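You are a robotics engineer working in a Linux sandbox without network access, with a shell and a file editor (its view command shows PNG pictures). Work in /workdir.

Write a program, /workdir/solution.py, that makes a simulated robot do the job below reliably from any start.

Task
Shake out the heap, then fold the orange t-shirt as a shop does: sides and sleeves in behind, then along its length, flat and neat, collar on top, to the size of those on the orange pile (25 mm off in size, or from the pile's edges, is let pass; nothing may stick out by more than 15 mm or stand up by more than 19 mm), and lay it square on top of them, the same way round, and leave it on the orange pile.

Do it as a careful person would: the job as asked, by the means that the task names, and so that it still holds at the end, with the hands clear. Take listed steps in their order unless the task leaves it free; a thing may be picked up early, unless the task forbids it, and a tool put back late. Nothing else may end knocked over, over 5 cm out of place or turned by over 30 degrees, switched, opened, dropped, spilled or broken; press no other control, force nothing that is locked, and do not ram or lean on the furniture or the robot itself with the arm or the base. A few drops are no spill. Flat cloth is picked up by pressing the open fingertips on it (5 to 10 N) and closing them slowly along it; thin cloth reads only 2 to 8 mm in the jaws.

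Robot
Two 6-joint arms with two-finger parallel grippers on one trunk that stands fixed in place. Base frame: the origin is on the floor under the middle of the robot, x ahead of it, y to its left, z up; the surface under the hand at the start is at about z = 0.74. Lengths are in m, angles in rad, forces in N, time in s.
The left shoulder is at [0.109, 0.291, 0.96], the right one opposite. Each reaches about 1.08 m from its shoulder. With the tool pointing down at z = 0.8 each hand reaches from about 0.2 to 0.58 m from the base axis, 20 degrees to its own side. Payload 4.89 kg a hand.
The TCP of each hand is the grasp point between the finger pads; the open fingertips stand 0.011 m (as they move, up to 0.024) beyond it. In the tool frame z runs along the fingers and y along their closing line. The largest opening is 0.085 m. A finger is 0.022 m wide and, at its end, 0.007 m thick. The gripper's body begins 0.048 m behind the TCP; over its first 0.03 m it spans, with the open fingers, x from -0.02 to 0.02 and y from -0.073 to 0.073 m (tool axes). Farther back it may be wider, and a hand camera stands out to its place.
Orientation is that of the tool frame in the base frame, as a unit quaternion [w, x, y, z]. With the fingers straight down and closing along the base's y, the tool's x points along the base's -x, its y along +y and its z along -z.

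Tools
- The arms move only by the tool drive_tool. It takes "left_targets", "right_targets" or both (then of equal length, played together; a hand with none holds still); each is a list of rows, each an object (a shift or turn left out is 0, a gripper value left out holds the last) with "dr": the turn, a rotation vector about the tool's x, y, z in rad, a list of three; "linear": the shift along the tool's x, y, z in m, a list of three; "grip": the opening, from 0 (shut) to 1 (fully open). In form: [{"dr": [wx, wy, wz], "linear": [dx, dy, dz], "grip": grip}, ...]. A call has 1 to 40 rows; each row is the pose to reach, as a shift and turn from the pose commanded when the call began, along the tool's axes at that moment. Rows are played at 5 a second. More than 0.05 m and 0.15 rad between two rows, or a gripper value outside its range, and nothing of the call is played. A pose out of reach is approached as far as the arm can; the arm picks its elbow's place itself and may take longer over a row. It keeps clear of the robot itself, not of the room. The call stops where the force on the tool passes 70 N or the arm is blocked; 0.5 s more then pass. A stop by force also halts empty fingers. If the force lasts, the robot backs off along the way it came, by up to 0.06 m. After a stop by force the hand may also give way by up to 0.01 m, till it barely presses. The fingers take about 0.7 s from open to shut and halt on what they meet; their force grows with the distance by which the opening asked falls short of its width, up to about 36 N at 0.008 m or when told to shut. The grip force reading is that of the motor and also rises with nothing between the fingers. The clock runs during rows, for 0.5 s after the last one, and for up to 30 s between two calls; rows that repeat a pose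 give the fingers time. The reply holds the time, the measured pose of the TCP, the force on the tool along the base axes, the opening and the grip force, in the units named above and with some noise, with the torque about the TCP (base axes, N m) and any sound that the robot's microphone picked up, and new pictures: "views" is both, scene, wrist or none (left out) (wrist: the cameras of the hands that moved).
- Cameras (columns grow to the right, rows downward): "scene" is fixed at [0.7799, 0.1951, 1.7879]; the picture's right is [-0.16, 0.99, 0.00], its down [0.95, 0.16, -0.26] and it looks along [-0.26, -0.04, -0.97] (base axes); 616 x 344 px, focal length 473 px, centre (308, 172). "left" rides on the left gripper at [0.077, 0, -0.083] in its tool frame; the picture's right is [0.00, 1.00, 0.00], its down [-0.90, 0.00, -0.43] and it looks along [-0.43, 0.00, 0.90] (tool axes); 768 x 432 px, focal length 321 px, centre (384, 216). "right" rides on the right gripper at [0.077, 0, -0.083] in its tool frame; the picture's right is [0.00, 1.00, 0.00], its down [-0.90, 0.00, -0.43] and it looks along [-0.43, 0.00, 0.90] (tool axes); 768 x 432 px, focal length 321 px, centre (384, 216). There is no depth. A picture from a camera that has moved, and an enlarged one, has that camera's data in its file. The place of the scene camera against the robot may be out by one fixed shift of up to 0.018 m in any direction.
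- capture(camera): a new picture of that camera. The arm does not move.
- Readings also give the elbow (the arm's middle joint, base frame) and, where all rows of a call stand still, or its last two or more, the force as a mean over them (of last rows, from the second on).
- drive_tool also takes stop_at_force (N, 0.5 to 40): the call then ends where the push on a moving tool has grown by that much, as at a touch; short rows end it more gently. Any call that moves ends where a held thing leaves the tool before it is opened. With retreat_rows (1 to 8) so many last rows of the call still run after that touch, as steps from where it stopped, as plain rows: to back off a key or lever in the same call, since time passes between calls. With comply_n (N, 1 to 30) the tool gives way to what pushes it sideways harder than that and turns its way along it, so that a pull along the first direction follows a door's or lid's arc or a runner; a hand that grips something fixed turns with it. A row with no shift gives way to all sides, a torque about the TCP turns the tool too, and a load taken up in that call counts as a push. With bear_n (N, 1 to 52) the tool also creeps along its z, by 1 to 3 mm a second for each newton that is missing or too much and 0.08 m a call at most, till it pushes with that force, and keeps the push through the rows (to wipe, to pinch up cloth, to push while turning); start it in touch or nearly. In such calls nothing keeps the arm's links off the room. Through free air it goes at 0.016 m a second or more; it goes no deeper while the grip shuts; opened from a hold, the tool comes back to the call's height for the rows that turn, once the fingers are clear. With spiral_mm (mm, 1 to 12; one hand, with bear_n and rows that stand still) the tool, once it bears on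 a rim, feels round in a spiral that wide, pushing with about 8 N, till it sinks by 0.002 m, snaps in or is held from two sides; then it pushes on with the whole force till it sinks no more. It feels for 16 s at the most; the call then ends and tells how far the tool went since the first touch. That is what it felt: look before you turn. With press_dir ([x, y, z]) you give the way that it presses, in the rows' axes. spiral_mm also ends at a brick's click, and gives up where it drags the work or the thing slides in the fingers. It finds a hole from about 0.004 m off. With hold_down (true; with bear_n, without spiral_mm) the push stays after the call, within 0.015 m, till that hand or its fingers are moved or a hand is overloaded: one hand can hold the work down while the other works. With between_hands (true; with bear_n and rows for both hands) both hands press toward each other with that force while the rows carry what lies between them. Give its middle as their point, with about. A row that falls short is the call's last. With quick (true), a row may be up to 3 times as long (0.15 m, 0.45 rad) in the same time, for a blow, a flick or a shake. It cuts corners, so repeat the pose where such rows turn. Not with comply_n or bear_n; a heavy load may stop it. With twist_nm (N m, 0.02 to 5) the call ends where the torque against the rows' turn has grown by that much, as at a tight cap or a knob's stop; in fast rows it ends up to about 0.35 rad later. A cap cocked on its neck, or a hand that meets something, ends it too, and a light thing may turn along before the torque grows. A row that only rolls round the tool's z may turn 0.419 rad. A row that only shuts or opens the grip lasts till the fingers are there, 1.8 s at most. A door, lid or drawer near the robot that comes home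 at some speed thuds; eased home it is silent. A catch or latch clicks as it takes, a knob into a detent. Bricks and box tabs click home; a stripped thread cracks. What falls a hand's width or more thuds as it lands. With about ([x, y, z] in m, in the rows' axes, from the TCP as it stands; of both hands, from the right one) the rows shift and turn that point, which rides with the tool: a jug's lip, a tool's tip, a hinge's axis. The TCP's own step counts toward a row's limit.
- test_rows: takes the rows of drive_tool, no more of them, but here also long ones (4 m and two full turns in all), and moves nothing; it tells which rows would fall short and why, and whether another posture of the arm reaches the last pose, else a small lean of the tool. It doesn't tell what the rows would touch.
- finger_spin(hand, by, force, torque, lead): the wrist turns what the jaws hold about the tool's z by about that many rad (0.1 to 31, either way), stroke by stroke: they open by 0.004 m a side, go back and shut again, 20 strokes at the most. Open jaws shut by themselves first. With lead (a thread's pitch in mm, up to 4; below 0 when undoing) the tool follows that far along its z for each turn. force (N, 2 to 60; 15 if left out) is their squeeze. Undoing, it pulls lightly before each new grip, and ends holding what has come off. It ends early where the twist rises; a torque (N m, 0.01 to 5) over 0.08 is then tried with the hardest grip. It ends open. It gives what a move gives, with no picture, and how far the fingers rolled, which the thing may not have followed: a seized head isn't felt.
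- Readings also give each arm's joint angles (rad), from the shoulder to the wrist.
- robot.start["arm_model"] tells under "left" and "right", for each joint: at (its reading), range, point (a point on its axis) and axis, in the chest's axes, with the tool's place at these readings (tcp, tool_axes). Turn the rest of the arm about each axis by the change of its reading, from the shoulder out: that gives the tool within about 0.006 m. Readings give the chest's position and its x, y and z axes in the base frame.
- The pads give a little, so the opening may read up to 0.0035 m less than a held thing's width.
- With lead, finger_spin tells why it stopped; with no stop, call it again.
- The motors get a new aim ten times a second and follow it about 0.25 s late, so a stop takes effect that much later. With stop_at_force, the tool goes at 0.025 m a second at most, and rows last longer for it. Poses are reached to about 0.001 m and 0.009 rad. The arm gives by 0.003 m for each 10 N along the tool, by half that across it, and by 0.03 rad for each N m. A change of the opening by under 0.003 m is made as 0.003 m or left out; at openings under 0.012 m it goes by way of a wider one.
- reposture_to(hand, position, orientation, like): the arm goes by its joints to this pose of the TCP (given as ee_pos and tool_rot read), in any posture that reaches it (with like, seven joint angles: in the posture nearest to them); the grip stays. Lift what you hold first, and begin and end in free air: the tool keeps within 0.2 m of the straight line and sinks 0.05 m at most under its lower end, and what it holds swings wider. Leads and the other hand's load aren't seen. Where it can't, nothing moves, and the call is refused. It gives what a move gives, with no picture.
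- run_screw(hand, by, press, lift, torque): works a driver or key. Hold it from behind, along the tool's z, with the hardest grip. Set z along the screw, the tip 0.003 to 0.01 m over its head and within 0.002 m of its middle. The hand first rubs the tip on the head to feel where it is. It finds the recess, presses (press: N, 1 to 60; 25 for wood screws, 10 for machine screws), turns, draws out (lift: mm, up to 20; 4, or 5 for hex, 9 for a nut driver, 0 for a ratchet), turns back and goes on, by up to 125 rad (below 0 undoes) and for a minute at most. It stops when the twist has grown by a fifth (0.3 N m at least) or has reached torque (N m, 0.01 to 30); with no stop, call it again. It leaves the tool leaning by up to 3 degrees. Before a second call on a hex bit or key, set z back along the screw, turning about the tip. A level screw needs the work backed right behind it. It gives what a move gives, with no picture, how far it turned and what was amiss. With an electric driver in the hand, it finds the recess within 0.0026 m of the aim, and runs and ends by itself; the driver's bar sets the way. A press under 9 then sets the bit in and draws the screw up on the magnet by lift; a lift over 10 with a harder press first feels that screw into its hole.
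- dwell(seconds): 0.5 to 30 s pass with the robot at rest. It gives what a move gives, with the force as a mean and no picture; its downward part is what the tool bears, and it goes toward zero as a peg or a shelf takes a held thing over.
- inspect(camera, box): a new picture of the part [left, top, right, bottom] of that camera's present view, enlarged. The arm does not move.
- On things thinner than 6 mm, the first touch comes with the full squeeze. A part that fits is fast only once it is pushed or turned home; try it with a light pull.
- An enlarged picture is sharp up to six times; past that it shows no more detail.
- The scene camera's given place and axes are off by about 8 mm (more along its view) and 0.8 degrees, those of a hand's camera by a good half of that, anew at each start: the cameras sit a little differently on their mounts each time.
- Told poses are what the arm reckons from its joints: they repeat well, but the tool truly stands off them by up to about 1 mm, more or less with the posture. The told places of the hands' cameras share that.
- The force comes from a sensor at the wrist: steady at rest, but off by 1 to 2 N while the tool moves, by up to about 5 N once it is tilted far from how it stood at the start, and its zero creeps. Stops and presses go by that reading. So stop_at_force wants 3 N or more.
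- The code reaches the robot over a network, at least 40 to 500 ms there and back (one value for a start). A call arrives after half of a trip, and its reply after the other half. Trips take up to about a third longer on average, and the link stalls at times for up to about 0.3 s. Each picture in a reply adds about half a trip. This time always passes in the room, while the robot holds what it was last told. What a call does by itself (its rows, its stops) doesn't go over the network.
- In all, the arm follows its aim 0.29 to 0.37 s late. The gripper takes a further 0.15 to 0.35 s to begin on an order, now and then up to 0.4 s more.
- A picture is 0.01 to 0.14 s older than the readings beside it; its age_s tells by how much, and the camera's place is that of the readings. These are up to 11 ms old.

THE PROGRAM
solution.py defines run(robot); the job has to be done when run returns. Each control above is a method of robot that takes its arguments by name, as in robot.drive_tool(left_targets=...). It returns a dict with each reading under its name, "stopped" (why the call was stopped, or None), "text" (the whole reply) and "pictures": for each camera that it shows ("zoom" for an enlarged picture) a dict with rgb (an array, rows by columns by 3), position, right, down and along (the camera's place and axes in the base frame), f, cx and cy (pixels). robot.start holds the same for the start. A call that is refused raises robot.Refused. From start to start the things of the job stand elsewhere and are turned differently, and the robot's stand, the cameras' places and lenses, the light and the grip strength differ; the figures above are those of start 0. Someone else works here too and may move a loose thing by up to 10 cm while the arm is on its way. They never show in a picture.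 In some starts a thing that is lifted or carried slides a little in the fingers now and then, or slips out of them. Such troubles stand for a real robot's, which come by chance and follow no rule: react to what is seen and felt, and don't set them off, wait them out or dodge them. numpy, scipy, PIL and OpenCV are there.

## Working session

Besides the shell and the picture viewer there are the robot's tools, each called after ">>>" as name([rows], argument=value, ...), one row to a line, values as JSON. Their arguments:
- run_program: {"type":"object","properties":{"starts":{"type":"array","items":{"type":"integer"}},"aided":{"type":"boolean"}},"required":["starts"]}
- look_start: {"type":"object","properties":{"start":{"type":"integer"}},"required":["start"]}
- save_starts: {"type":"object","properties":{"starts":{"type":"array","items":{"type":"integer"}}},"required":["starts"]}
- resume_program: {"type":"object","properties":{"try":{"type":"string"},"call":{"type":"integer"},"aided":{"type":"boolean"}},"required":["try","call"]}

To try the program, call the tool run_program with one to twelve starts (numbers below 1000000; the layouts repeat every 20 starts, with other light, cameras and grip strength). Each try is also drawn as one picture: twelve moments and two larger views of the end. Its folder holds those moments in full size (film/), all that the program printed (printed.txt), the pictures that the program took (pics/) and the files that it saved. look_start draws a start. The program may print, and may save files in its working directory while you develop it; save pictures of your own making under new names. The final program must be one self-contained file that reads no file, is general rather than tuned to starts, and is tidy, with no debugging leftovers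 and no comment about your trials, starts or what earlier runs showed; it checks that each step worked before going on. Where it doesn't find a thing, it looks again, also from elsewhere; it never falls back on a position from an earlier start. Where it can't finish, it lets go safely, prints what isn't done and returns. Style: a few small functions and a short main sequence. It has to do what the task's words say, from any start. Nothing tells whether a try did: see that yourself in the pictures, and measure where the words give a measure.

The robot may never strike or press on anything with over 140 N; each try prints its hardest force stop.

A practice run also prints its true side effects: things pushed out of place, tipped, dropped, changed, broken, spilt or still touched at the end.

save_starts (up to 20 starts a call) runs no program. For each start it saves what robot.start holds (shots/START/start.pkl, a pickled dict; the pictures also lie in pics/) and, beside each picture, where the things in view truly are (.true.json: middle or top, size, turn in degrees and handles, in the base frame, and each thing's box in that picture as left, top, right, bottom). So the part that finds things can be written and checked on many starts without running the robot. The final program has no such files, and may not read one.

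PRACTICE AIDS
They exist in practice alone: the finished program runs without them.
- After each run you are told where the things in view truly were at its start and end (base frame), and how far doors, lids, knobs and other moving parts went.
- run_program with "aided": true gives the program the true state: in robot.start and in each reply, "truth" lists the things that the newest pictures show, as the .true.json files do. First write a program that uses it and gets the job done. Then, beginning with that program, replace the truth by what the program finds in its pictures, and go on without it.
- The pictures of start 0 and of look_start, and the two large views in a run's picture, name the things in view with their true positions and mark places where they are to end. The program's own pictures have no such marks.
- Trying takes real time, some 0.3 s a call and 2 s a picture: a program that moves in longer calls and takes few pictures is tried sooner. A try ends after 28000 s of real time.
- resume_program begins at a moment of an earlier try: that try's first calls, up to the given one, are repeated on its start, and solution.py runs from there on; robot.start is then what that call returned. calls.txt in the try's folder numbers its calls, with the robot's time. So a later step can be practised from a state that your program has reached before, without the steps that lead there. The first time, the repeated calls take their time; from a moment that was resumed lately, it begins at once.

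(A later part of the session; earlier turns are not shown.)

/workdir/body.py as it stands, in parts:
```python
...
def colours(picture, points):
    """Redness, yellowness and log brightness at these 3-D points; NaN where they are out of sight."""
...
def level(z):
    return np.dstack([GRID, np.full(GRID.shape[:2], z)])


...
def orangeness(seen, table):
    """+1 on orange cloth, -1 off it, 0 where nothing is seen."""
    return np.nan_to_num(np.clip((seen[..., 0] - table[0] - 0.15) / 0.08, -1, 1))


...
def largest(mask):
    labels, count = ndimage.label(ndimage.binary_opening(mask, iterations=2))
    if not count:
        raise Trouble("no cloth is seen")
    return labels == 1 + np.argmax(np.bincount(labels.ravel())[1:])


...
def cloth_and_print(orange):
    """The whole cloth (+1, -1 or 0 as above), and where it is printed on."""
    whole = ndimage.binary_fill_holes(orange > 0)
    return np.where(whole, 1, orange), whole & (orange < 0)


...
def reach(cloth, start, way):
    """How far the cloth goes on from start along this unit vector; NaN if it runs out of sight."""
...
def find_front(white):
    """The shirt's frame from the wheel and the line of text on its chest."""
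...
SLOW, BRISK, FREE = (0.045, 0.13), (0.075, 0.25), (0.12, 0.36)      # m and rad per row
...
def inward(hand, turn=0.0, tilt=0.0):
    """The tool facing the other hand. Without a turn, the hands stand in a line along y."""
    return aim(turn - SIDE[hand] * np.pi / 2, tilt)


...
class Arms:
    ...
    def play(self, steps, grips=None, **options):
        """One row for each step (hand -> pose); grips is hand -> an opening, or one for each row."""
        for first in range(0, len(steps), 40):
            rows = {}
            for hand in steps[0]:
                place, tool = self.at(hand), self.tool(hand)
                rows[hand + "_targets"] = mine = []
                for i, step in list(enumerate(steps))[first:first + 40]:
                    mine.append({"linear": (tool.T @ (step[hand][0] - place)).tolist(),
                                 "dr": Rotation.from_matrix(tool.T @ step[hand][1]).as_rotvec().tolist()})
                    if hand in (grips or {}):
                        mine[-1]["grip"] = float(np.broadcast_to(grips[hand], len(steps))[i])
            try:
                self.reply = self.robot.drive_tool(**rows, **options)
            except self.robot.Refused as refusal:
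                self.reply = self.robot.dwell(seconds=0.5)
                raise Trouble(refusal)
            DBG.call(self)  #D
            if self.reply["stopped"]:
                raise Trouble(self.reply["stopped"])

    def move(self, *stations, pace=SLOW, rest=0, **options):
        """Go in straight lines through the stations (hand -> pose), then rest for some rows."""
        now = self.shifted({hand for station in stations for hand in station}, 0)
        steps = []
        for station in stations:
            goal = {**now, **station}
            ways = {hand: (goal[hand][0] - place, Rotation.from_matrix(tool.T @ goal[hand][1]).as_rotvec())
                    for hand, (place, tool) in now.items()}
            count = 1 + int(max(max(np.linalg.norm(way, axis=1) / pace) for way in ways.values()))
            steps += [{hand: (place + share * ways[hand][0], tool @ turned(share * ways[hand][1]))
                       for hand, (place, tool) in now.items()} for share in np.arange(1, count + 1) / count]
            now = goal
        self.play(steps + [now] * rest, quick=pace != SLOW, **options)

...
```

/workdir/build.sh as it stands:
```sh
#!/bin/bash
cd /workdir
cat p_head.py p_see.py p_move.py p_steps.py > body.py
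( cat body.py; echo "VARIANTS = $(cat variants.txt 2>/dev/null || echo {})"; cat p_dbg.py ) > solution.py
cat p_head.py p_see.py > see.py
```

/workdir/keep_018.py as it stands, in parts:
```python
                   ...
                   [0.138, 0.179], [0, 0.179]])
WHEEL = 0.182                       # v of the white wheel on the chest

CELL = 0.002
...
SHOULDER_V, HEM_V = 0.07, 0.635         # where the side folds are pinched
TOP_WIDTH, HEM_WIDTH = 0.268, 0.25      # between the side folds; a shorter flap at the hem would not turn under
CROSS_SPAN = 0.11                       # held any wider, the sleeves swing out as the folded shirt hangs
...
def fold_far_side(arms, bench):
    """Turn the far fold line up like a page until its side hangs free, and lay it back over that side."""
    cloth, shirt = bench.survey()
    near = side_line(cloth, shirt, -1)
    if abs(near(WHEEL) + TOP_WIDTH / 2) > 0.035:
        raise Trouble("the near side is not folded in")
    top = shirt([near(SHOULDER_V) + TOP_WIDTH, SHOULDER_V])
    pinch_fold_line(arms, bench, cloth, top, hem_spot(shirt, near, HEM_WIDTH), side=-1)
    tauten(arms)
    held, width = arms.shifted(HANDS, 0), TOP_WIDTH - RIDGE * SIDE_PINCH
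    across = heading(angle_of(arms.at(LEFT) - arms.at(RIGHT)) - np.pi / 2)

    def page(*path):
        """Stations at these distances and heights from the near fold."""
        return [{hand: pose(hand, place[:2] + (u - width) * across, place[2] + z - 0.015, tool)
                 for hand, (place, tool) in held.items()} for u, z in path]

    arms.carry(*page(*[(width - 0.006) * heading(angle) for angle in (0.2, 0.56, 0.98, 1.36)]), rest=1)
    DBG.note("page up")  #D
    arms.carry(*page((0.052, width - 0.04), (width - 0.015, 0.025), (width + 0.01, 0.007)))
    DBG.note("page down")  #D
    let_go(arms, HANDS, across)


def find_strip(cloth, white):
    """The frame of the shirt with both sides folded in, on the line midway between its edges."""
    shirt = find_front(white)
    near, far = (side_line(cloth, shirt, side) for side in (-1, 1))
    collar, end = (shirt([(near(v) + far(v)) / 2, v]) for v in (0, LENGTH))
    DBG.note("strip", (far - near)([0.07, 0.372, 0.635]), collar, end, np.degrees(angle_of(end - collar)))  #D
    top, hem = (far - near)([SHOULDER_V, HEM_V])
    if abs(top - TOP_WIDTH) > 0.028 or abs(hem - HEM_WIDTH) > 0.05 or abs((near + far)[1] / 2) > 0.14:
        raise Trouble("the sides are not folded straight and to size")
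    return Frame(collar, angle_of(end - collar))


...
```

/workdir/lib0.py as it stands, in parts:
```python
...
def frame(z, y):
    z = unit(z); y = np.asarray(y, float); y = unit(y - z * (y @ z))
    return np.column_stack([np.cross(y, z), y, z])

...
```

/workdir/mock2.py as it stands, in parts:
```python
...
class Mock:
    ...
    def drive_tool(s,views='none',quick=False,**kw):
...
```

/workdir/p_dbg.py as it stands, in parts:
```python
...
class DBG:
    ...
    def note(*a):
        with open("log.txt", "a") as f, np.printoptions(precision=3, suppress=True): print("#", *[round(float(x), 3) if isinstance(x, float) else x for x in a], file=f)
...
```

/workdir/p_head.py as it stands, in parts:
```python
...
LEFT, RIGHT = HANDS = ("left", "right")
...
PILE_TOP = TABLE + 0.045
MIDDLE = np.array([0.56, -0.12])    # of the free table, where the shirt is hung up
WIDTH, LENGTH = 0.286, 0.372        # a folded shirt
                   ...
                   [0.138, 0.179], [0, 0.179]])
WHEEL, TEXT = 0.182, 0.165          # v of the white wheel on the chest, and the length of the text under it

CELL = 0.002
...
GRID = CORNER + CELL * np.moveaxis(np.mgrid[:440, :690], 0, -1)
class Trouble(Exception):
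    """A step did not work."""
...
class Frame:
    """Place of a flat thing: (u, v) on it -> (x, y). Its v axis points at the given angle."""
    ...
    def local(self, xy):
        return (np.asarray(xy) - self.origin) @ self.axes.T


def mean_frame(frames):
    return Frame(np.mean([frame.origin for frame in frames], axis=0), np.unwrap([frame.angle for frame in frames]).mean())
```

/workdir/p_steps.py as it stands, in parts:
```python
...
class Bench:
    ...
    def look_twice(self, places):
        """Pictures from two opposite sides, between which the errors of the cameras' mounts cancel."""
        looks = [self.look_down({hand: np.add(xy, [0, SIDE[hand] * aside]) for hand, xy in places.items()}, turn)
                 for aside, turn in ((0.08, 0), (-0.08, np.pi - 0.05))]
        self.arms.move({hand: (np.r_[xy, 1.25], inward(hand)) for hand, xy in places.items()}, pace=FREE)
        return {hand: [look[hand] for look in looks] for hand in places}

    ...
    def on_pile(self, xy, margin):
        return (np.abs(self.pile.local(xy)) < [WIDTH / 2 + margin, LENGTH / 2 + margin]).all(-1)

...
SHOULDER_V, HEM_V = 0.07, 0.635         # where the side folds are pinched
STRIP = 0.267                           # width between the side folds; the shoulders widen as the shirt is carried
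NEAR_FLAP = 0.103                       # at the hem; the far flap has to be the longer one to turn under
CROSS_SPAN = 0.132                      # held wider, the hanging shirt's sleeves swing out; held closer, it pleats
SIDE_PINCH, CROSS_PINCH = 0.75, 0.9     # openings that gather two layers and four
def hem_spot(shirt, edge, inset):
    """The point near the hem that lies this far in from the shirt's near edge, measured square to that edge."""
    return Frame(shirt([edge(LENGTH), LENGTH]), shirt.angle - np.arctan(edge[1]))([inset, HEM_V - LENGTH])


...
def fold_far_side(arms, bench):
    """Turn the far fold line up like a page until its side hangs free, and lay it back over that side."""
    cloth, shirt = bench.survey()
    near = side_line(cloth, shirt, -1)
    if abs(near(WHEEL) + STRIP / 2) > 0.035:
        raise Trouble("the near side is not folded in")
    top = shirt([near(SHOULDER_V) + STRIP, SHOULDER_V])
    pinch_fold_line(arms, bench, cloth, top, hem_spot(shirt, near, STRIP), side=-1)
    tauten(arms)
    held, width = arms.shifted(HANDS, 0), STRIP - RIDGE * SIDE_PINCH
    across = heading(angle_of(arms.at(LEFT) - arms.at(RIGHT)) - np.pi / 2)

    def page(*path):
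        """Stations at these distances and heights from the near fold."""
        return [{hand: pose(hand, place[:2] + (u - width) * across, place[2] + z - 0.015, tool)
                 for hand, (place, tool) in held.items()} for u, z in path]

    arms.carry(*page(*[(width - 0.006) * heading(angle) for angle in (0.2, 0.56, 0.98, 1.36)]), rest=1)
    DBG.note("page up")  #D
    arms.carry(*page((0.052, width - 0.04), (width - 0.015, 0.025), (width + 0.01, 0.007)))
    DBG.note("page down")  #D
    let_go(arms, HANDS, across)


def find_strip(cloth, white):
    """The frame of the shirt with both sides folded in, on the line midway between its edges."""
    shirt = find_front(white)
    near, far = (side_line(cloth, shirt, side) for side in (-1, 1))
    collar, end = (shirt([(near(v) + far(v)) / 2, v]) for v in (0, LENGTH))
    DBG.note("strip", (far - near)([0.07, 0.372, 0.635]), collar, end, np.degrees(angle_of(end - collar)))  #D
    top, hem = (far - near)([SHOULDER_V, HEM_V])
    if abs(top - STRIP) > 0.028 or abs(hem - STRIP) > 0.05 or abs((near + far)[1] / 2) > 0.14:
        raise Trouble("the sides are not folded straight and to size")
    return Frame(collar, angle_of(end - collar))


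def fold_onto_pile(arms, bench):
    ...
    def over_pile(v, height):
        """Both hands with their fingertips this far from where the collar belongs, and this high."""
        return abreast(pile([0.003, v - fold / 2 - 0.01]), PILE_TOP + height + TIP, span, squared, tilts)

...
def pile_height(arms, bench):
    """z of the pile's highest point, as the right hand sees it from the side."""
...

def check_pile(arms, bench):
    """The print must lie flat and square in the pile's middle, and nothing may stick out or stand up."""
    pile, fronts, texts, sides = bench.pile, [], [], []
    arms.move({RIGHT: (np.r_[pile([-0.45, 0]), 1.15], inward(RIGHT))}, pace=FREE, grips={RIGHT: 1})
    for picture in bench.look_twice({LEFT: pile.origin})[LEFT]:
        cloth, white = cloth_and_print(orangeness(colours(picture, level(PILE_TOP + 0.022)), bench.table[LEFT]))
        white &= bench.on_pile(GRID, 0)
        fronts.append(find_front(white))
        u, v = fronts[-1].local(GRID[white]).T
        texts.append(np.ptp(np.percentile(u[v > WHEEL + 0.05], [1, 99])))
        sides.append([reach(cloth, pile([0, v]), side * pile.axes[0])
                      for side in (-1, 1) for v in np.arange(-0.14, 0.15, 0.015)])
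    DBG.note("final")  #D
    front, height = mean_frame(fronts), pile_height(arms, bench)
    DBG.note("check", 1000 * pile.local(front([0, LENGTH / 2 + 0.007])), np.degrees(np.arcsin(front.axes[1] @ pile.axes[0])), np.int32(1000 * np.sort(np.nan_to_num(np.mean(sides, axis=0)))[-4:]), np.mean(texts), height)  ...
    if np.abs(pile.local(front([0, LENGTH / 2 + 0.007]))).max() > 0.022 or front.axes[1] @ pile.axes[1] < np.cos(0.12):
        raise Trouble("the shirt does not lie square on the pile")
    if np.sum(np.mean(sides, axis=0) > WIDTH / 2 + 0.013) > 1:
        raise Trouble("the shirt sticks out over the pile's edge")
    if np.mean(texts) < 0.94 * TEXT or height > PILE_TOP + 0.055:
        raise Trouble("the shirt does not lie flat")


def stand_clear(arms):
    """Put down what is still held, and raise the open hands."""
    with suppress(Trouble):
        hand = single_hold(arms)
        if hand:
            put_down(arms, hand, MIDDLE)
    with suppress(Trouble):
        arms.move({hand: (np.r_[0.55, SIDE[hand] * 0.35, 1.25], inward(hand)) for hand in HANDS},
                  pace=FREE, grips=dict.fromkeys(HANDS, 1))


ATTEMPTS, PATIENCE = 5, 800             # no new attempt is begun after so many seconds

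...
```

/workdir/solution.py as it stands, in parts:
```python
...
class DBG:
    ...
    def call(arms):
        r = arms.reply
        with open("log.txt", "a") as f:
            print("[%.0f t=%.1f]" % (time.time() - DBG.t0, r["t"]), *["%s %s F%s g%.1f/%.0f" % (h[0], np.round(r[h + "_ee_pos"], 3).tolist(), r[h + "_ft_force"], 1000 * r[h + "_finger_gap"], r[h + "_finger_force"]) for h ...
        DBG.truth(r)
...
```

```bash
cd /workdir; cp body.py keep_019.py; python - <<'EOF'
s=open('p_steps.py').read()
s=s.replace("STRIP = 0.267                           # width between the side folds; the shoulders widen as the shirt is carried\n",
"TOP_WIDTH, HEM_WIDTH = 0.257, 0.27      # between the side folds; the shoulders widen as the shirt is carried\n")
s=s.replace("CROSS_SPAN = 0.132 ","CROSS_SPAN = 0.144 ")
s=s.replace("hem_spot(shirt, near, STRIP)","hem_spot(shirt, near, HEM_WIDTH)").replace("abs(hem - STRIP)","abs(hem - HEM_WIDTH)").replace("STRIP","TOP_WIDTH")
s=s.replace("pile([0.003, v - fold","pile([0.006, v - fold")
a=s.index("def check_pile"); b=s.index("def stand_clear")
s=s[:a]+'''def collar_width(cloth, bench):
    """The distance between the tips of the collar, which a lengthwise pleat draws together."""
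    u, v = bench.pile.local(GRID[largest((cloth > 0) & bench.on_pile(GRID, 0.04))]).T
    return np.ptp([u[np.argmin(np.where(side * u > 0, v, np.inf))] for side in (-1, 1)])


def check_pile(arms, bench):
    """The shirt must lie flat and square in the pile's middle, and nothing may stick out or stand up."""
    pile, fronts, collars, sides = bench.pile, [], [], []
    arms.move({RIGHT: (np.r_[pile([-0.45, 0]), 1.15], inward(RIGHT))}, pace=FREE, grips={RIGHT: 1})
    for picture in bench.look_twice({LEFT: pile.origin})[LEFT]:
        cloth, white = cloth_and_print(orangeness(colours(picture, level(PILE_TOP + 0.022)), bench.table[LEFT]))
        fronts.append(find_front(white & bench.on_pile(GRID, 0)))
        collars.append(collar_width(cloth, bench))
        sides.append([reach(cloth, pile([0, v]), side * pile.axes[0])
                      for side in (-1, 1) for v in np.arange(-0.14, 0.15, 0.015)])
    DBG.note("final")  #D
    front, height = mean_frame(fronts), pile_height(arms, bench)
    DBG.note("check", 1000 * pile.local(front([0, LENGTH / 2 + 0.005])), np.degrees(np.arcsin(front.axes[1] @ pile.axes[0])), np.int32(1000 * np.sort(np.nan_to_num(np.mean(sides, axis=0)))[-4:]), np.mean(collars), height)  #D
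    if np.abs(pile.local(front([0, LENGTH / 2 + 0.005]))).max() > 0.022 or front.axes[1] @ pile.axes[1] < np.cos(0.14):
        raise Trouble("the shirt does not lie square on the pile")
    if np.sum(np.mean(sides, axis=0) > WIDTH / 2 + 0.013) > 1:
        raise Trouble("the shirt sticks out over the pile's edge")
    if np.mean(collars) < 0.12 or height > PILE_TOP + 0.053:
        raise Trouble("the shirt does not lie flat")


'''+s[b:]
s=s.replace("ATTEMPTS, PATIENCE = 5, 800 ","ATTEMPTS, PATIENCE = 8, 800 ")
open('p_steps.py','w').write(s)
s=open('p_head.py').read()
s=s.replace("WHEEL, TEXT = 0.182, 0.165          # v of the white wheel on the chest, and the length of the text under it\n","WHEEL = 0.182                       # v of the white wheel on the chest\n")
open('p_head.py','w').write(s)
EOF
./build.sh; python chk2.py 015 016 018 019 | sed 's/the shirt//'; timeout 500 python mock2.py 2>&1 | tail -3; rm -f chart*.png log.txt
```

```text
015 201 (125, 126) [-3.  1.] -0.462 [144 145 145 145] 0.143 0.824 ok
015 203 (150, 151) [ 6. -4.] 4.614 [155 155 155 155] 0.147 0.828 ok
015 204 (128, 129) [ 6. -3.] 6.035 [160 163 166 168] 0.146 0.829  sticks out over the pile's edge
015 206 (121, 122) [ 1. -3.] 3.182 [145 145 145 146] 0.137 0.825 ok
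015 208 (128, 129) [10. -8.] -1.12 [146 146 148 148] 0.149 0.829 ok
015 209 (125, 126) [-3. -9.] -0.851 [145 145 145 146] 0.145 0.83 ok
015 210 (140, 141) [10.  1.] -2.979 [145 145 145 146] 0.142 0.821 ok
015 213 (126, 127) [-15.   1.] -5.848 [155 156 159 159] 0.139 0.823  sticks out over the pile's edge
015 218 (161, 162) [-18.   1.] 4.877 [162 164 164 164] 0.149 0.825  sticks out over the pile's edge
015 219 (121, 122) [-1.  4.] 1.831 [158 160 163 163] 0.15 0.829  sticks out over the pile's edge
016 307 (104, 105) [19. -7.] -3.893 [157 157 158 158] 0.141 0.825  sticks out over the pile's edge
016 311 (104, 105) [-14.   2.] 4.627 [149 149 149 149] 0.138 0.821 ok
016 315 (107, 108) [1. 2.] 5.552 [150 155 158 159] 0.144 0.835  sticks out over the pile's edge
016 316 (103, 104) [ 1. -3.] -3.207 [156 158 160 160] 0.143 0.83  sticks out over the pile's edge
016 317 (107, 108) [  7. -11.] -1.199 [166 166 167 167] 0.149 0.827  sticks out over the pile's edge
016 327 (105, 106) [-2. -1.] 1.058 [151 151 152 153] 0.143 0.823 ok
016 335 (105, 106) [1. 7.] 2.1 [157 158 159 159] 0.147 0.827  sticks out over the pile's edge
016 336 (110, 111) [-39.  13.] 8.705 [157 158 158 159] 0.122 0.833  does not lie square on the pile
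016 337 (104, 105) [ 20. -12.] -8.182 [160 162 162 164] 0.039 0.824  does not lie square on the pile
016 347 (106, 107) [-11.  -2.] -1.719 [158 159 161 161] 0.147 0.825  sticks out over the pile's edge
016 355 (106, 107) [-6. -6.] 2.633 [149 150 151 152] 0.149 0.83 ok
018 407 (104, 105) [ 2. -5.] 0.26 [140 141 141 141] 0.138 0.825 ok
018 411 (105, 106) [-1. -7.] 3.947 [139 139 139 139] 0.125 0.82 ok
018 415 (103, 104) [-4. -1.] -0.364 [144 144 144 144] 0.136 0.826 ok
018 416 (104, 105) [-7.  6.] -3.352 [142 142 142 142] 0.111 0.83  does not lie flat
018 417 (107, 108) [  6. -13.] -0.445 [149 149 149 149] 0.126 0.821 ok
018 427 (106, 107) [4. 2.] -2.62 [138 138 139 139] 0.076 0.829  does not lie flat
018 431 (101, 102) [-5. -3.] 6.183 [134 134 134 134] 0.045 0.834  does not lie flat
018 435 (103, 104) [ -7. -13.] -3.661 [149 150 150 150] 0.138 0.822 ok
018 436 (106, 107) [-9. -4.] 4.777 [132 133 134 134] 0.11 0.829  does not lie flat
018 437 (107, 108) [-10.  -4.] -2.033 [145 145 146 146] 0.14 0.828 ok
018 447 (105, 106) [-23.  -5.] 3.702 [135 135 135 136] 0.066 0.833  does not lie square on the pile
018 455 (107, 108) [-2. -9.] 1.184 [142 143 143 143] 0.087 0.831  does not lie flat
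019 507 (106, 107) [-3. -5.] 2.806 [148 148 148 148] 0.132 0.824 ok
019 511 (103, 104) [-16.  -6.] 4.955 [154 157 158 160] 0.14 0.833  sticks out over the pile's edge
019 515 (105, 106) [ 8. -9.] 4.72 [142 142 143 143] 0.142 0.821 ok
019 516 (103, 104) [-6. -1.] 2.432 [144 144 145 145] 0.137 0.825 ok
019 517 (103, 104) [ 7. -8.] 2.64 [142 142 142 143] 0.138 0.824 ok
019 527 (104, 105) [-2. -8.] 5.248 [142 142 143 143] 0.127 0.834 ok
019 531 (105, 106) [ 8. -3.] -2.913 [142 142 143 143] 0.085 0.829  does not lie flat
019 535 (107, 108) [ -3. -10.] 5.912 [140 140 140 141] 0.119 0.826  does not lie flat
019 537 (105, 106) [  1. -10.] 2.307 [147 148 149 149] 0.142 0.822 ok
019 547 (104, 105) [-1. -0.] 4.642 [153 154 155 155] 0.133 0.825 ok
019 556 (104, 105) [-4. -1.] 5.881 [141 141 141 142] 0.098 0.833  does not lie flat
# pile [0.594 0.28 ] -101.041
# check [ 5.404 -7.693] 0.791 [140 140 140 140] 0.145 0.798
```

```bash
cd /workdir; sed -i 's/> WIDTH \/ 2 + 0.013) > 1/> WIDTH \/ 2 + 0.01) > 1/' p_steps.py; ./build.sh; grep -v '#D$' body.py > clean.py; grep -c DBG clean.py; python -m pyflakes clean.py 2>/dev/null; awk 'length>120{print FILENAME": "FNR": "length}' clean.py; grep -n '#' clean.py | grep -v '^\S*# ---' | cut -c1-170; sed -n '/^# -* folding/,$p' clean.py
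```

```text
0
clean.py: 67: 122
19:MIDDLE = np.array([0.56, -0.12])    # of the free table, where the shirt is hung up
20:WIDTH, LENGTH = 0.286, 0.372        # a folded shirt
22:# Half of the shirt's outline as (u, v): u across from its middle, v from the collar to the hem.
26:# The same for a folded shirt, about its middle.
29:WHEEL = 0.182                       # v of the white wheel on the chest
80:    seen[(b > 0.10) & (np.abs(a) > 0.36 - 0.3 * b)] = np.nan        # behind the open fingers
213:SLOW, BRISK, FREE = (0.045, 0.13), (0.075, 0.25), (0.12, 0.36)      # m and rad per row
214:TIP = 0.024                         # the shut fingertips stand this far beyond the TCP
215:RIDGE = 0.04                        # height of the ridge that fully opened fingers pinch up
335:        advance = 0.013 * opening ** 2      # of the fingertips, as they shut
346:        with suppress(Trouble):             # a miss shows in the fingers
349:        # Try again wider, further from the shirt's edge, and after what was gathered.
533:    floor = 0.91 if other == RIGHT and height > 1.5 else TABLE + 0.07       # the right hand sees the pile behind it
563:        # Held in its middle, the shirt mostly hangs lowest with a sleeve, which is for the right hand.
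616:        # Begin again from the free sleeve: hung by that one, the shirt shows its other face.
635:SHOULDER_V, HEM_V = 0.07, 0.635         # where the side folds are pinched
636:TOP_WIDTH, HEM_WIDTH = 0.257, 0.27      # between the side folds; the shoulders widen as the shirt is carried
637:NEAR_FLAP = 0.103                       # at the hem; the far flap has to be the longer one to turn under
638:CROSS_SPAN = 0.144                      # held wider, the hanging shirt's sleeves swing out; held closer, it pleats
639:SIDE_PINCH, CROSS_PINCH = 0.75, 0.9     # openings that gather two layers and four
652:    # On the pile the hem does not show, and it falls short by the step that it climbs.
714:    free = fold - RIDGE * CROSS_PINCH       # from the fingertips to the collar
780:ATTEMPTS, PATIENCE = 8, 800             # no new attempt is begun after so many seconds
# ---------------------------------------------------------------- folding

SHOULDER_V, HEM_V = 0.07, 0.635         # where the side folds are pinched
TOP_WIDTH, HEM_WIDTH = 0.257, 0.27      # between the side folds; the shoulders widen as the shirt is carried
NEAR_FLAP = 0.103                       # at the hem; the far flap has to be the longer one to turn under
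CROSS_SPAN = 0.144                      # held wider, the hanging shirt's sleeves swing out; held closer, it pleats
SIDE_PINCH, CROSS_PINCH = 0.75, 0.9     # openings that gather two layers and four


def hem_spot(shirt, edge, inset):
    """The point near the hem that lies this far in from the shirt's near edge, measured square to that edge."""
    return Frame(shirt([edge(LENGTH), LENGTH]), shirt.angle - np.arctan(edge[1]))([inset, HEM_V - LENGTH])


def pinch_fold_line(arms, bench, cloth, top, hem, side):
    """Pinch the shirt a little way in from its shoulder and from its hem."""
    way = unit(hem - top)
    top = top + way * np.nan_to_num(0.13 - reach(cloth, top + 0.1 * way, -way))
    top = top + way * max(0, bench.right + 0.022 - top[1])
    # On the pile the hem does not show, and it falls short by the step that it climbs.
    unseen = -0.02 if bench.on_pile(hem, 0.015) else -0.008
    hem = hem + way * min(0.03, np.nan_to_num(reach(cloth, hem - 0.1 * way, way) - 0.135, nan=unseen))
    tools = {hand: inward(hand, angle_of(way) - np.pi / 2) for hand in HANDS}
    pinch(arms, bench, {LEFT: (hem, tools[LEFT]), RIGHT: (top, tools[RIGHT])}, SIDE_PINCH, toward=[side, 0])


def fold_near_side(arms, bench):
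    """Lift the shirt by the near fold line and lay it down again over the side that hangs from it."""
    cloth, shirt = bench.survey()
    hem = hem_spot(shirt, side_line(cloth, shirt, -1, first=0.36), NEAR_FLAP)
    pinch_fold_line(arms, bench, cloth, shirt([-TOP_WIDTH / 2, SHOULDER_V]), hem, side=1)
    x, y = bench.room() + np.array([RIDGE * SIDE_PINCH - 0.005, SHOULDER_V])
    hang_between(arms, arms.span(), 0.51, y)
    tauten(arms)
    draw_out(arms, bench, 0.51, x + 0.485, x, y, 0.032)
    let_go(arms, HANDS, [-1, 0])


def fold_far_side(arms, bench):
    """Turn the far fold line up like a page until its side hangs free, and lay it back over that side."""
    cloth, shirt = bench.survey()
    near = side_line(cloth, shirt, -1)
    if abs(near(WHEEL) + TOP_WIDTH / 2) > 0.035:
        raise Trouble("the near side is not folded in")
    top = shirt([near(SHOULDER_V) + TOP_WIDTH, SHOULDER_V])
    pinch_fold_line(arms, bench, cloth, top, hem_spot(shirt, near, HEM_WIDTH), side=-1)
    tauten(arms)
    held, width = arms.shifted(HANDS, 0), TOP_WIDTH - RIDGE * SIDE_PINCH
    across = heading(angle_of(arms.at(LEFT) - arms.at(RIGHT)) - np.pi / 2)

    def page(*path):
        """Stations at these distances and heights from the near fold."""
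        return [{hand: pose(hand, place[:2] + (u - width) * across, place[2] + z - 0.015, tool)
                 for hand, (place, tool) in held.items()} for u, z in path]

    arms.carry(*page(*[(width - 0.006) * heading(angle) for angle in (0.2, 0.56, 0.98, 1.36)]), rest=1)
    arms.carry(*page((0.052, width - 0.04), (width - 0.015, 0.025), (width + 0.01, 0.007)))
    let_go(arms, HANDS, across)


def find_strip(cloth, white):
    """The frame of the shirt with both sides folded in, on the line midway between its edges."""
    shirt = find_front(white)
    near, far = (side_line(cloth, shirt, side) for side in (-1, 1))
    collar, end = (shirt([(near(v) + far(v)) / 2, v]) for v in (0, LENGTH))
    top, hem = (far - near)([SHOULDER_V, HEM_V])
    if abs(top - TOP_WIDTH) > 0.028 or abs(hem - HEM_WIDTH) > 0.05 or abs((near + far)[1] / 2) > 0.14:
        raise Trouble("the sides are not folded straight and to size")
    return Frame(collar, angle_of(end - collar))


def fold_onto_pile(arms, bench):
    """Lift the strip by its cross fold, so that its lower half hangs behind, and lay it on the pile."""
    looks = bench.look_twice({LEFT: bench.pile.origin, RIGHT: (0.6, bench.room()[1] + 0.25)})
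    strip = mean_frame([find_strip(*bench.chart({RIGHT: picture})) for picture in looks[RIGHT]])
    bench.follow_pile(looks[LEFT])
    fold, turn, tilts = LENGTH + 0.01, strip.angle - np.pi, (0.1, 0.28)
    hands = abreast(strip([0, fold]), TABLE, CROSS_SPAN, turn, tilts)
    arms.move({hand: (place + [0, SIDE[hand] * 0.1, 0.3], tool) for hand, (place, tool) in hands.items()}, pace=FREE)
    pinch(arms, bench, {hand: (place[:2], tool) for hand, (place, tool) in hands.items()},
          CROSS_PINCH, thickness=0.006, toward=-strip.axes[1])
    free = fold - RIDGE * CROSS_PINCH       # from the fingertips to the collar
    span, up = arms.span() + 0.008, PILE_TOP + free + 0.06
    arms.carry(*[abreast(strip([0, free - back]), z, span, turn, tilts)
                 for back, z in ((0, TABLE + 0.06), (0.02, TABLE + 0.12), (0.1, TABLE + 0.27), (0.1, up))])
    pile, squared = bench.pile, bench.pile.angle - np.pi

    def over_pile(v, height):
        """Both hands with their fingertips this far from where the collar belongs, and this high."""
        return abreast(pile([0.006, v - fold / 2 - 0.01]), PILE_TOP + height + TIP, span, squared, tilts)

    arms.carry(abreast((strip([0, free]) + pile([0, -0.2])) / 2, up, span, (turn + squared) / 2, tilts),
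               over_pile(-0.01, free + 0.036), rest=3)
    arms.carry(over_pile(-0.01, free), over_pile(0.035, free - 0.038), over_pile(0.175, free - 0.173),
               over_pile(free - 0.04, 0.044), over_pile(free + 0.006, 0.016))
    bench.stacked = True
    let_go(arms, HANDS, pile.axes[1])


# ---------------------------------------------------------------- checking

def pile_height(arms, bench):
    """z of the pile's highest point, as the right hand sees it from the side."""
    eye, tool = bench.pile([-0.36, 0]), aim(bench.pile.angle - np.pi / 2, 1.1)
    arms.move({RIGHT: (np.r_[eye, 1.0], tool)}, {RIGHT: (np.r_[eye, 0.865], tool)}, pace=FREE, rest=2, views="wrist")
    z, v = np.mgrid[PILE_TOP:PILE_TOP + 0.15:0.001, -0.2:0.2:0.002]
    seen = colours(arms.reply["pictures"][RIGHT], np.dstack([bench.pile(np.dstack([0 * v, v])), z]))
    arms.move({RIGHT: (np.r_[eye - [0, 0.1], 1.15], inward(RIGHT))}, pace=FREE)
    return z[largest((orangeness(seen, bench.table[RIGHT]) > 0) & (seen[..., 2] > 2.9))].max()


def collar_width(cloth, bench):
    """The distance between the tips of the collar, which a lengthwise pleat draws together."""
    u, v = bench.pile.local(GRID[largest((cloth > 0) & bench.on_pile(GRID, 0.04))]).T
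    return np.ptp([u[np.argmin(np.where(side * u > 0, v, np.inf))] for side in (-1, 1)])


def check_pile(arms, bench):
    """The shirt must lie flat and square in the pile's middle, and nothing may stick out or stand up."""
    pile, fronts, collars, sides = bench.pile, [], [], []
    arms.move({RIGHT: (np.r_[pile([-0.45, 0]), 1.15], inward(RIGHT))}, pace=FREE, grips={RIGHT: 1})
    for picture in bench.look_twice({LEFT: pile.origin})[LEFT]:
        cloth, white = cloth_and_print(orangeness(colours(picture, level(PILE_TOP + 0.022)), bench.table[LEFT]))
        fronts.append(find_front(white & bench.on_pile(GRID, 0)))
        collars.append(collar_width(cloth, bench))
        sides.append([reach(cloth, pile([0, v]), side * pile.axes[0])
                      for side in (-1, 1) for v in np.arange(-0.14, 0.15, 0.015)])
    front, height = mean_frame(fronts), pile_height(arms, bench)
    if np.abs(pile.local(front([0, LENGTH / 2 + 0.005]))).max() > 0.022 or front.axes[1] @ pile.axes[1] < np.cos(0.14):
        raise Trouble("the shirt does not lie square on the pile")
    if np.sum(np.mean(sides, axis=0) > WIDTH / 2 + 0.01) > 1:
        raise Trouble("the shirt sticks out over the pile's edge")
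    if np.mean(collars) < 0.12 or height > PILE_TOP + 0.053:
        raise Trouble("the shirt does not lie flat")


def stand_clear(arms):
    """Put down what is still held, and raise the open hands."""
    with suppress(Trouble):
        hand = single_hold(arms)
        if hand:
            put_down(arms, hand, MIDDLE)
    with suppress(Trouble):
        arms.move({hand: (np.r_[0.55, SIDE[hand] * 0.35, 1.25], inward(hand)) for hand in HANDS},
                  pace=FREE, grips=dict.fromkeys(HANDS, 1))


ATTEMPTS, PATIENCE = 8, 800             # no new attempt is begun after so many seconds


def run(robot):
    arms, bench = Arms(robot), None
    for _ in range(ATTEMPTS):
        try:
            bench = bench or Bench(arms)
            shirt = shake_out(arms, bench)
            lay_flat(arms, bench, shirt)
            fold_near_side(arms, bench)
            fold_far_side(arms, bench)
            fold_onto_pile(arms, bench)
            check_pile(arms, bench)
            print("The shirt lies folded on the orange pile.")
            return
        except Trouble as trouble:
            print("Trouble:", trouble)
            if arms.reply["t"] > PATIENCE:
                break
    stand_clear(arms)
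    print("Not done: the shirt does not lie neatly folded on the orange pile.")
```

```bash
cd /workdir; python - <<'EOF'
s=open('p_move.py').read()
old=s[s.index("            try:\n                self.reply = self.robot.drive_tool"):s.index("    def move(self")]
new='''            try:
                self.reply = self.robot.drive_tool(**rows, **options)
                stopped = self.reply["stopped"]
            except self.robot.Refused as refusal:
                stopped = refusal
            DBG.call(self)  #D
            if stopped:
                self.reply = self.robot.dwell(seconds=1)        # till emptied fingers have shut
                raise Trouble(stopped)

'''
s=s.replace(old,new); open('p_move.py','w').write(s)
s=open('p_head.py').read()
s=s.replace('''    return Frame(np.mean([frame.origin for frame in frames], axis=0), np.unwrap([frame.angle for frame in frames]).mean())''',
'''    origins, angles = [frame.origin for frame in frames], [frame.angle for frame in frames]
    return Frame(np.mean(origins, axis=0), np.unwrap(angles).mean())''')
open('p_head.py','w').write(s)
EOF
./build.sh; timeout 500 python mock2.py 2>&1 | tail -3; grep -c Traceback log.txt; rm -f chart*.png log.txt
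grep -v '#D$' body.py > solution.py; cp solution.py clean_020.py; grep -c DBG solution.py; python -c "import solution"; wc -l solution.py
grep -A12 'TROUBLE' runs/015_start204/log.txt runs/015_start219/log.txt | cut -c1-190 | head -40; grep '^#' runs/015_start204/log.txt | tail -8
```

```text
# pile [0.594 0.28 ] -101.041
# check [ 5.404 -7.693] 0.791 [140 140 140 140] 0.145 0.798

0
0
803 solution.py
runs/015_start204/log.txt:# TROUBLE Trouble("the shirt sticks out over the pile's edge")
runs/015_start204/log.txt-[4399 t=273.0] l [0.449, 0.65, 1.249] F[-0.1, 0.4, -0.9] g85.1/0 r [0.56, -0.12, 1.25] F[0.5, 0.6, 0.4] g84.7/0  PIC 
runs/015_start204/log.txt-# looked
runs/015_start204/log.txt-[4402 t=275.2] l [0.449, 0.65, 1.249] F[-0.7, -0.2, -0.7] g85.1/0 r [0.576, 0.303, 0.879] F[1.0, 0.5, 0.1] g42.9/0   
runs/015_start204/log.txt-[4413 t=276.4] l [0.449, 0.65, 1.249] F[-0.8, 0.0, -0.3] g85.1/0 r [0.577, 0.302, 0.819] F[0.6, 0.2, 1.9] g42.9/0   
runs/015_start204/log.txt-[4484 t=280.4] l [0.449, 0.65, 1.249] F[-0.7, 0.4, -0.4] g85.1/0 r [0.568, 0.302, 0.816] F[3.8, 2.5, 5.6] g5.5/4   
runs/015_start204/log.txt-[4542 t=282.9] l [0.449, 0.65, 1.249] F[-0.6, 0.1, -0.4] g85.1/0 r [0.566, 0.302, 0.827] F[0.7, 1.3, -0.3] g2.9/32  PIC 
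runs/015_start204/log.txt-# pinched {'right': 3.9}
runs/015_start204/log.txt-[4640 t=287.1] l [0.5, 0.241, 1.019] F[-0.2, 1.2, -3.2] g85.1/0 r [0.558, -0.12, 1.45] F[1.2, -0.1, -2.1] g2.9/32   
runs/015_start204/log.txt-# hang right length 0.55
runs/015_start204/log.txt-[4704 t=291.5] l [0.559, -0.14, 0.931] F[-0.5, -0.3, -0.2] g85.1/0 r [0.56, -0.44, 1.12] F[1.8, -0.3, -2.1] g2.9/32  PIC 
runs/015_start204/log.txt-# chart 11
runs/015_start204/log.txt-# tip [ 0.544 -0.163]
--
runs/015_start204/log.txt:# TROUBLE Trouble('stopped in row 5 (left hand): the held thing left the tool; the commanded pose is now the measured one')
runs/015_start204/log.txt-[4901 t=306.6] l [0.6, 0.35, 1.25] F[0.0, 0.0, -0.1] g85.1/0 r [0.62, -0.48, 1.25] F[0.9, 0.4, 1.2] g85.1/0  PIC 
runs/015_start204/log.txt-# looked
runs/015_start204/log.txt-# chart 12
runs/015_start204/log.txt-# heap [ 0.587 -0.175] [ 0.589 -0.202]
runs/015_start204/log.txt-[4903 t=308.2] l [0.599, 0.35, 1.25] F[-0.1, 0.1, -0.4] g85.1/0 r [0.588, -0.201, 0.94] F[0.0, 0.6, 0.3] g59.2/0   
runs/015_start204/log.txt-[4907 t=309.8] l [0.6, 0.35, 1.25] F[0.1, 0.4, -0.3] g85.1/0 r [0.59, -0.202, 0.81] F[0.7, 0.6, 0.4] g59.2/0   
runs/015_start204/log.txt-[4920 t=313.0] l [0.6, 0.35, 1.25] F[0.1, 0.4, -0.5] g85.1/0 r [0.59, -0.202, 0.818] F[1.2, 0.8, 0.0] g0.0/26   
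runs/015_start204/log.txt-# grabbed
runs/015_start204/log.txt-[4924 t=315.1] l [0.601, 0.35, 1.25] F[0.1, 0.8, -0.2] g85.1/0 r [0.619, -0.481, 1.249] F[0.9, -0.5, -0.1] g85.1/0  PIC 
runs/015_start204/log.txt-# looked
runs/015_start204/log.txt-# chart 13
runs/015_start204/log.txt-[4927 t=317.4] l [0.6, 0.35, 1.25] F[-0.1, -0.2, -0.8] g85.1/0 r [0.588, -0.176, 0.834] F[0.6, 0.3, 0.7] g42.5/0   
--
runs/015_start204/log.txt:# TROUBLE Trouble('stopped in row 8 (right hand): the held thing left the tool; the commanded pose is now the measured one')
runs/015_start204/log.txt-[5948 t=389.6] l [0.551, 0.35, 1.25] F[0.0, -0.5, -0.5] g84.7/0 r [0.55, -0.35, 1.25] F[0.4, 0.5, 0.1] g85.1/0   
--
runs/015_start219/log.txt:# TROUBLE Trouble("the shirt sticks out over the pile's edge")
runs/015_start219/log.txt-[4373 t=262.1] l [0.45, 0.65, 1.251] F[-0.4, 0.2, -0.6] g84.7/0 r [0.56, -0.12, 1.249] F[-0.3, -0.2, -0.5] g85.2/0  PIC 
runs/015_start219/log.txt-# looked
runs/015_start219/log.txt-[4374 t=264.0] l [0.45, 0.65, 1.251] F[0.3, 0.2, -1.2] g84.7/0 r [0.584, 0.203, 0.877] F[-0.3, -0.5, -0.3] g43.2/0   
runs/015_start219/log.txt-[4384 t=265.1] l [0.45, 0.65, 1.251] F[-0.1, -0.5, -1.2] g84.7/0 r [0.587, 0.205, 0.82] F[-0.6, -0.6, 2.2] g43.7/0   
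runs/015_start219/log.txt-[4456 t=268.9] l [0.45, 0.65, 1.251] F[-0.1, -0.4, -1.1] g84.7/0 r [0.579, 0.206, 0.817] F[2.5, -0.8, 6.3] g8.4/4   
runs/015_start219/log.txt-[4505 t=271.4] l [0.45, 0.65, 1.251] F[0.1, -0.3, -1.1] g84.7/0 r [0.577, 0.205, 0.828] F[0.1, -0.2, -0.8] g4.8/27  PIC 
runs/015_start219/log.txt-# pinched {'right': 5.6}
runs/015_start219/log.txt-[4603 t=276.1] l [0.499, 0.239, 1.019] F[0.2, -0.5, -2.2] g84.7/0 r [0.56, -0.122, 1.449] F[-1.9, 2.3, -1.8] g4.3/26   
# chart 15
# tip [ 0.642 -0.153]
# pinched {'left': 6.2}
# hang left length 0.688
# chart 16
# tip [ 0.578 -0.078]
# pinched {'right': 8.3}
# TROUBLE Trouble('stopped in row 8 (right hand): the held thing left the tool; the commanded pose is now the measured one')
```

```bash
cd /workdir; awk '/t=287.1/{f=1} f' runs/015_start204/log.txt | cut -c1-175 | grep -v 'looked\|chart'; grep -c 'left the tool' runs/01[2-9]*/log.txt | grep -v ':0'
```

```text
[4640 t=287.1] l [0.5, 0.241, 1.019] F[-0.2, 1.2, -3.2] g85.1/0 r [0.558, -0.12, 1.45] F[1.2, -0.1, -2.1] g2.9/32   
# hang right length 0.55
[4704 t=291.5] l [0.559, -0.14, 0.931] F[-0.5, -0.3, -0.2] g85.1/0 r [0.56, -0.44, 1.12] F[1.8, -0.3, -2.1] g2.9/32  PIC 
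# tip [ 0.544 -0.163]
[4725 t=293.4] l [0.544, -0.163, 0.833] F[-0.1, -0.4, -0.2] g43.1/0 r [0.56, -0.439, 1.12] F[2.4, 0.2, -1.9] g2.9/32   
[4738 t=294.5] l [0.545, -0.163, 0.774] F[0.6, -0.1, 0.4] g43.1/0 r [0.56, -0.439, 1.12] F[2.4, 0.0, -1.8] g2.9/32   
[4792 t=298.4] l [0.555, -0.164, 0.768] F[-1.7, 0.8, 7.2] g7.7/7 r [0.56, -0.439, 1.12] F[2.0, 0.2, -1.7] g2.9/32   
[4819 t=300.3] l [0.555, -0.164, 0.78] F[0.6, -0.5, -0.2] g6.8/5 r [0.56, -0.439, 1.12] F[1.8, 0.4, -2.2] g2.9/32  PIC 
# pinched {'left': 6.9}
[4854 t=302.7] l [0.561, -0.047, 1.25] F[-0.8, -0.6, -3.3] g6.8/4 r [0.56, -0.45, 1.15] F[0.9, 0.2, -1.4] g2.9/32  PIC 
[4890 t=304.6] l [0.561, -0.066, 1.355] F[-0.1, 0.2, -2.1] g0.0/18 r [0.545, -0.458, 1.117] F[1.2, 0.1, -0.9] g85.1/0 stopped in row 5 (left hand): the held thing left the too
# TROUBLE Trouble('stopped in row 5 (left hand): the held thing left the tool; the commanded pose is now the measured one')
[4901 t=306.6] l [0.6, 0.35, 1.25] F[0.0, 0.0, -0.1] g85.1/0 r [0.62, -0.48, 1.25] F[0.9, 0.4, 1.2] g85.1/0  PIC 
# heap [ 0.587 -0.175] [ 0.589 -0.202]
[4903 t=308.2] l [0.599, 0.35, 1.25] F[-0.1, 0.1, -0.4] g85.1/0 r [0.588, -0.201, 0.94] F[0.0, 0.6, 0.3] g59.2/0   
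[4907 t=309.8] l [0.6, 0.35, 1.25] F[0.1, 0.4, -0.3] g85.1/0 r [0.59, -0.202, 0.81] F[0.7, 0.6, 0.4] g59.2/0   
[4920 t=313.0] l [0.6, 0.35, 1.25] F[0.1, 0.4, -0.5] g85.1/0 r [0.59, -0.202, 0.818] F[1.2, 0.8, 0.0] g0.0/26   
# grabbed
[4924 t=315.1] l [0.601, 0.35, 1.25] F[0.1, 0.8, -0.2] g85.1/0 r [0.619, -0.481, 1.249] F[0.9, -0.5, -0.1] g85.1/0  PIC 
[4927 t=317.4] l [0.6, 0.35, 1.25] F[-0.1, -0.2, -0.8] g85.1/0 r [0.588, -0.176, 0.834] F[0.6, 0.3, 0.7] g42.5/0   
[4934 t=318.5] l [0.6, 0.35, 1.25] F[0.4, 0.8, 0.0] g85.1/0 r [0.588, -0.176, 0.774] F[0.6, 0.7, 2.0] g42.5/0   
[4987 t=322.4] l [0.6, 0.35, 1.25] F[0.5, 0.9, -0.3] g85.1/0 r [0.581, -0.17, 0.77] F[1.7, -0.9, 6.2] g7.9/9   
[5011 t=324.4] l [0.6, 0.35, 1.25] F[0.5, 0.8, -0.4] g85.1/0 r [0.58, -0.169, 0.782] F[0.6, 0.8, -0.1] g7.3/7  PIC 
# pinched {'right': 7.5}
[5054 t=327.9] l [0.5, 0.239, 1.02] F[0.0, 0.9, -2.4] g85.1/0 r [0.563, -0.119, 1.45] F[1.8, -0.1, -2.7] g6.8/5   
# hang right length 0.41
[5114 t=332.2] l [0.56, -0.14, 0.932] F[-0.4, 0.4, -0.6] g85.1/0 r [0.565, -0.438, 0.98] F[1.5, -0.4, -1.8] g6.8/5  PIC 
# tip [ 0.574 -0.197]
[5152 t=334.6] l [0.56, 0.28, 1.15] F[-0.2, -0.1, -0.6] g85.1/0 r [0.56, -0.38, 0.86] F[0.3, 0.4, 0.1] g6.8/5   
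[5185 t=337.4] l [0.56, 0.28, 1.15] F[0.0, -1.0, -0.5] g85.1/0 r [0.56, -0.381, 0.959] F[1.4, -0.2, -0.5] g29.7/0   
[5199 t=339.3] l [0.56, 0.28, 1.151] F[-0.3, 0.5, -0.4] g85.1/0 r [0.574, -0.196, 0.834] F[1.2, 0.4, -0.1] g42.9/0   
[5206 t=340.4] l [0.56, 0.28, 1.151] F[-0.5, 0.7, -0.2] g85.1/0 r [0.575, -0.197, 0.775] F[0.3, 0.5, 0.9] g42.9/0   
[5273 t=344.3] l [0.56, 0.28, 1.151] F[-0.4, 0.7, -0.3] g85.1/0 r [0.566, -0.197, 0.773] F[0.8, -0.3, 8.2] g8.8/32   
[5307 t=346.3] l [0.56, 0.28, 1.15] F[-0.2, 0.8, -0.3] g85.1/0 r [0.565, -0.197, 0.785] F[0.5, 0.7, 0.2] g8.4/31  PIC 
# pinched {'right': 9.3}
[5385 t=350.9] l [0.5, 0.24, 1.02] F[-0.5, 1.1, -2.5] g85.1/0 r [0.559, -0.117, 1.66] F[2.8, 0.0, -4.6] g7.9/29   
# hang right length 0.658
[5446 t=354.9] l [0.56, -0.141, 0.931] F[-0.3, 0.0, -0.2] g85.1/0 r [0.558, -0.438, 1.227] F[2.5, -0.7, -3.1] g7.9/29  PIC 
# tip [ 0.642 -0.153]
[5474 t=357.0] l [0.642, -0.153, 0.834] F[-0.5, 0.7, 0.0] g42.5/0 r [0.558, -0.438, 1.227] F[3.4, -0.5, -4.1] g7.9/29   
[5487 t=358.1] l [0.643, -0.154, 0.775] F[0.2, 0.3, -0.1] g42.5/0 r [0.558, -0.438, 1.227] F[3.2, -0.2, -4.1] g7.9/29   
[5560 t=362.7] l [0.653, -0.154, 0.768] F[0.3, 1.6, 7.9] g6.8/10 r [0.558, -0.438, 1.227] F[2.9, -0.1, -4.2] g7.9/29   
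[5596 t=364.6] l [0.652, -0.153, 0.778] F[0.5, 0.5, -0.1] g5.9/8 r [0.558, -0.438, 1.227] F[3.1, -0.3, -4.1] g7.9/29  PIC 
# pinched {'left': 6.2}
[5637 t=366.8] l [0.559, -0.05, 1.249] F[-0.8, -0.3, -3.7] g4.8/32 r [0.56, -0.45, 1.151] F[0.8, 1.0, -0.5] g7.7/29  PIC 
[5684 t=370.1] l [0.558, -0.12, 1.66] F[-0.5, 1.3, -5.0] g4.8/31 r [0.5, -0.48, 1.02] F[1.2, 0.3, -1.7] g85.1/0   
# hang left length 0.688
[5737 t=374.1] l [0.56, 0.2, 1.259] F[-1.1, 0.7, -3.6] g4.8/32 r [0.561, -0.1, 0.929] F[0.3, 0.4, 0.0] g85.1/0  PIC 
# tip [ 0.578 -0.078]
[5757 t=376.1] l [0.561, 0.201, 1.259] F[-0.3, 0.2, -3.9] g4.8/32 r [0.577, -0.079, 0.834] F[0.5, 0.6, 0.1] g42.9/0   
[5768 t=377.2] l [0.56, 0.201, 1.259] F[0.0, 0.4, -4.4] g4.8/32 r [0.578, -0.078, 0.774] F[0.2, 0.3, 1.6] g42.9/0   
[5824 t=381.1] l [0.561, 0.201, 1.259] F[-0.4, 0.5, -4.5] g4.8/32 r [0.57, -0.078, 0.771] F[3.0, 1.1, 7.2] g8.4/16   
[5852 t=383.1] l [0.561, 0.201, 1.259] F[-0.5, 0.5, -4.3] g4.8/31 r [0.567, -0.078, 0.783] F[-0.1, 0.4, -0.1] g7.9/15  PIC 
# pinched {'right': 8.3}
[5887 t=385.4] l [0.559, 0.21, 1.15] F[-0.5, 0.9, -2.3] g4.8/32 r [0.56, -0.193, 1.25] F[1.3, 0.4, -1.9] g6.8/10  PIC 
[5933 t=387.8] l [0.512, 0.233, 1.046] F[-0.5, 0.7, -1.9] g84.7/0 r [0.558, -0.136, 1.578] F[2.6, -0.6, -2.4] g0.0/26 stopped in row 8 (right hand): the held thing left the to
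# TROUBLE Trouble('stopped in row 8 (right hand): the held thing left the tool; the commanded pose is now the measured one')
[5948 t=389.6] l [0.551, 0.35, 1.25] F[0.0, -0.5, -0.5] g84.7/0 r [0.55, -0.35, 1.25] F[0.4, 0.5, 0.1] g85.1/0   
runs/012_start47/log.txt:2
runs/012_start51/log.txt:2
runs/012_start55/log.txt:2
runs/012_start56/log.txt:2
runs/012_start57/log.txt:2
runs/012_start67/log.txt:2
runs/012_start71/log.txt:2
runs/012_start75/log.txt:2
runs/012_start76/log.txt:2
runs/012_start77/log.txt:2
runs/013_start12/log.txt:2
runs/013_start3/log.txt:2
runs/014_start110/log.txt:3
runs/014_start113/log.txt:2
runs/015_start204/log.txt:4
runs/019_start536/log.txt:2
```

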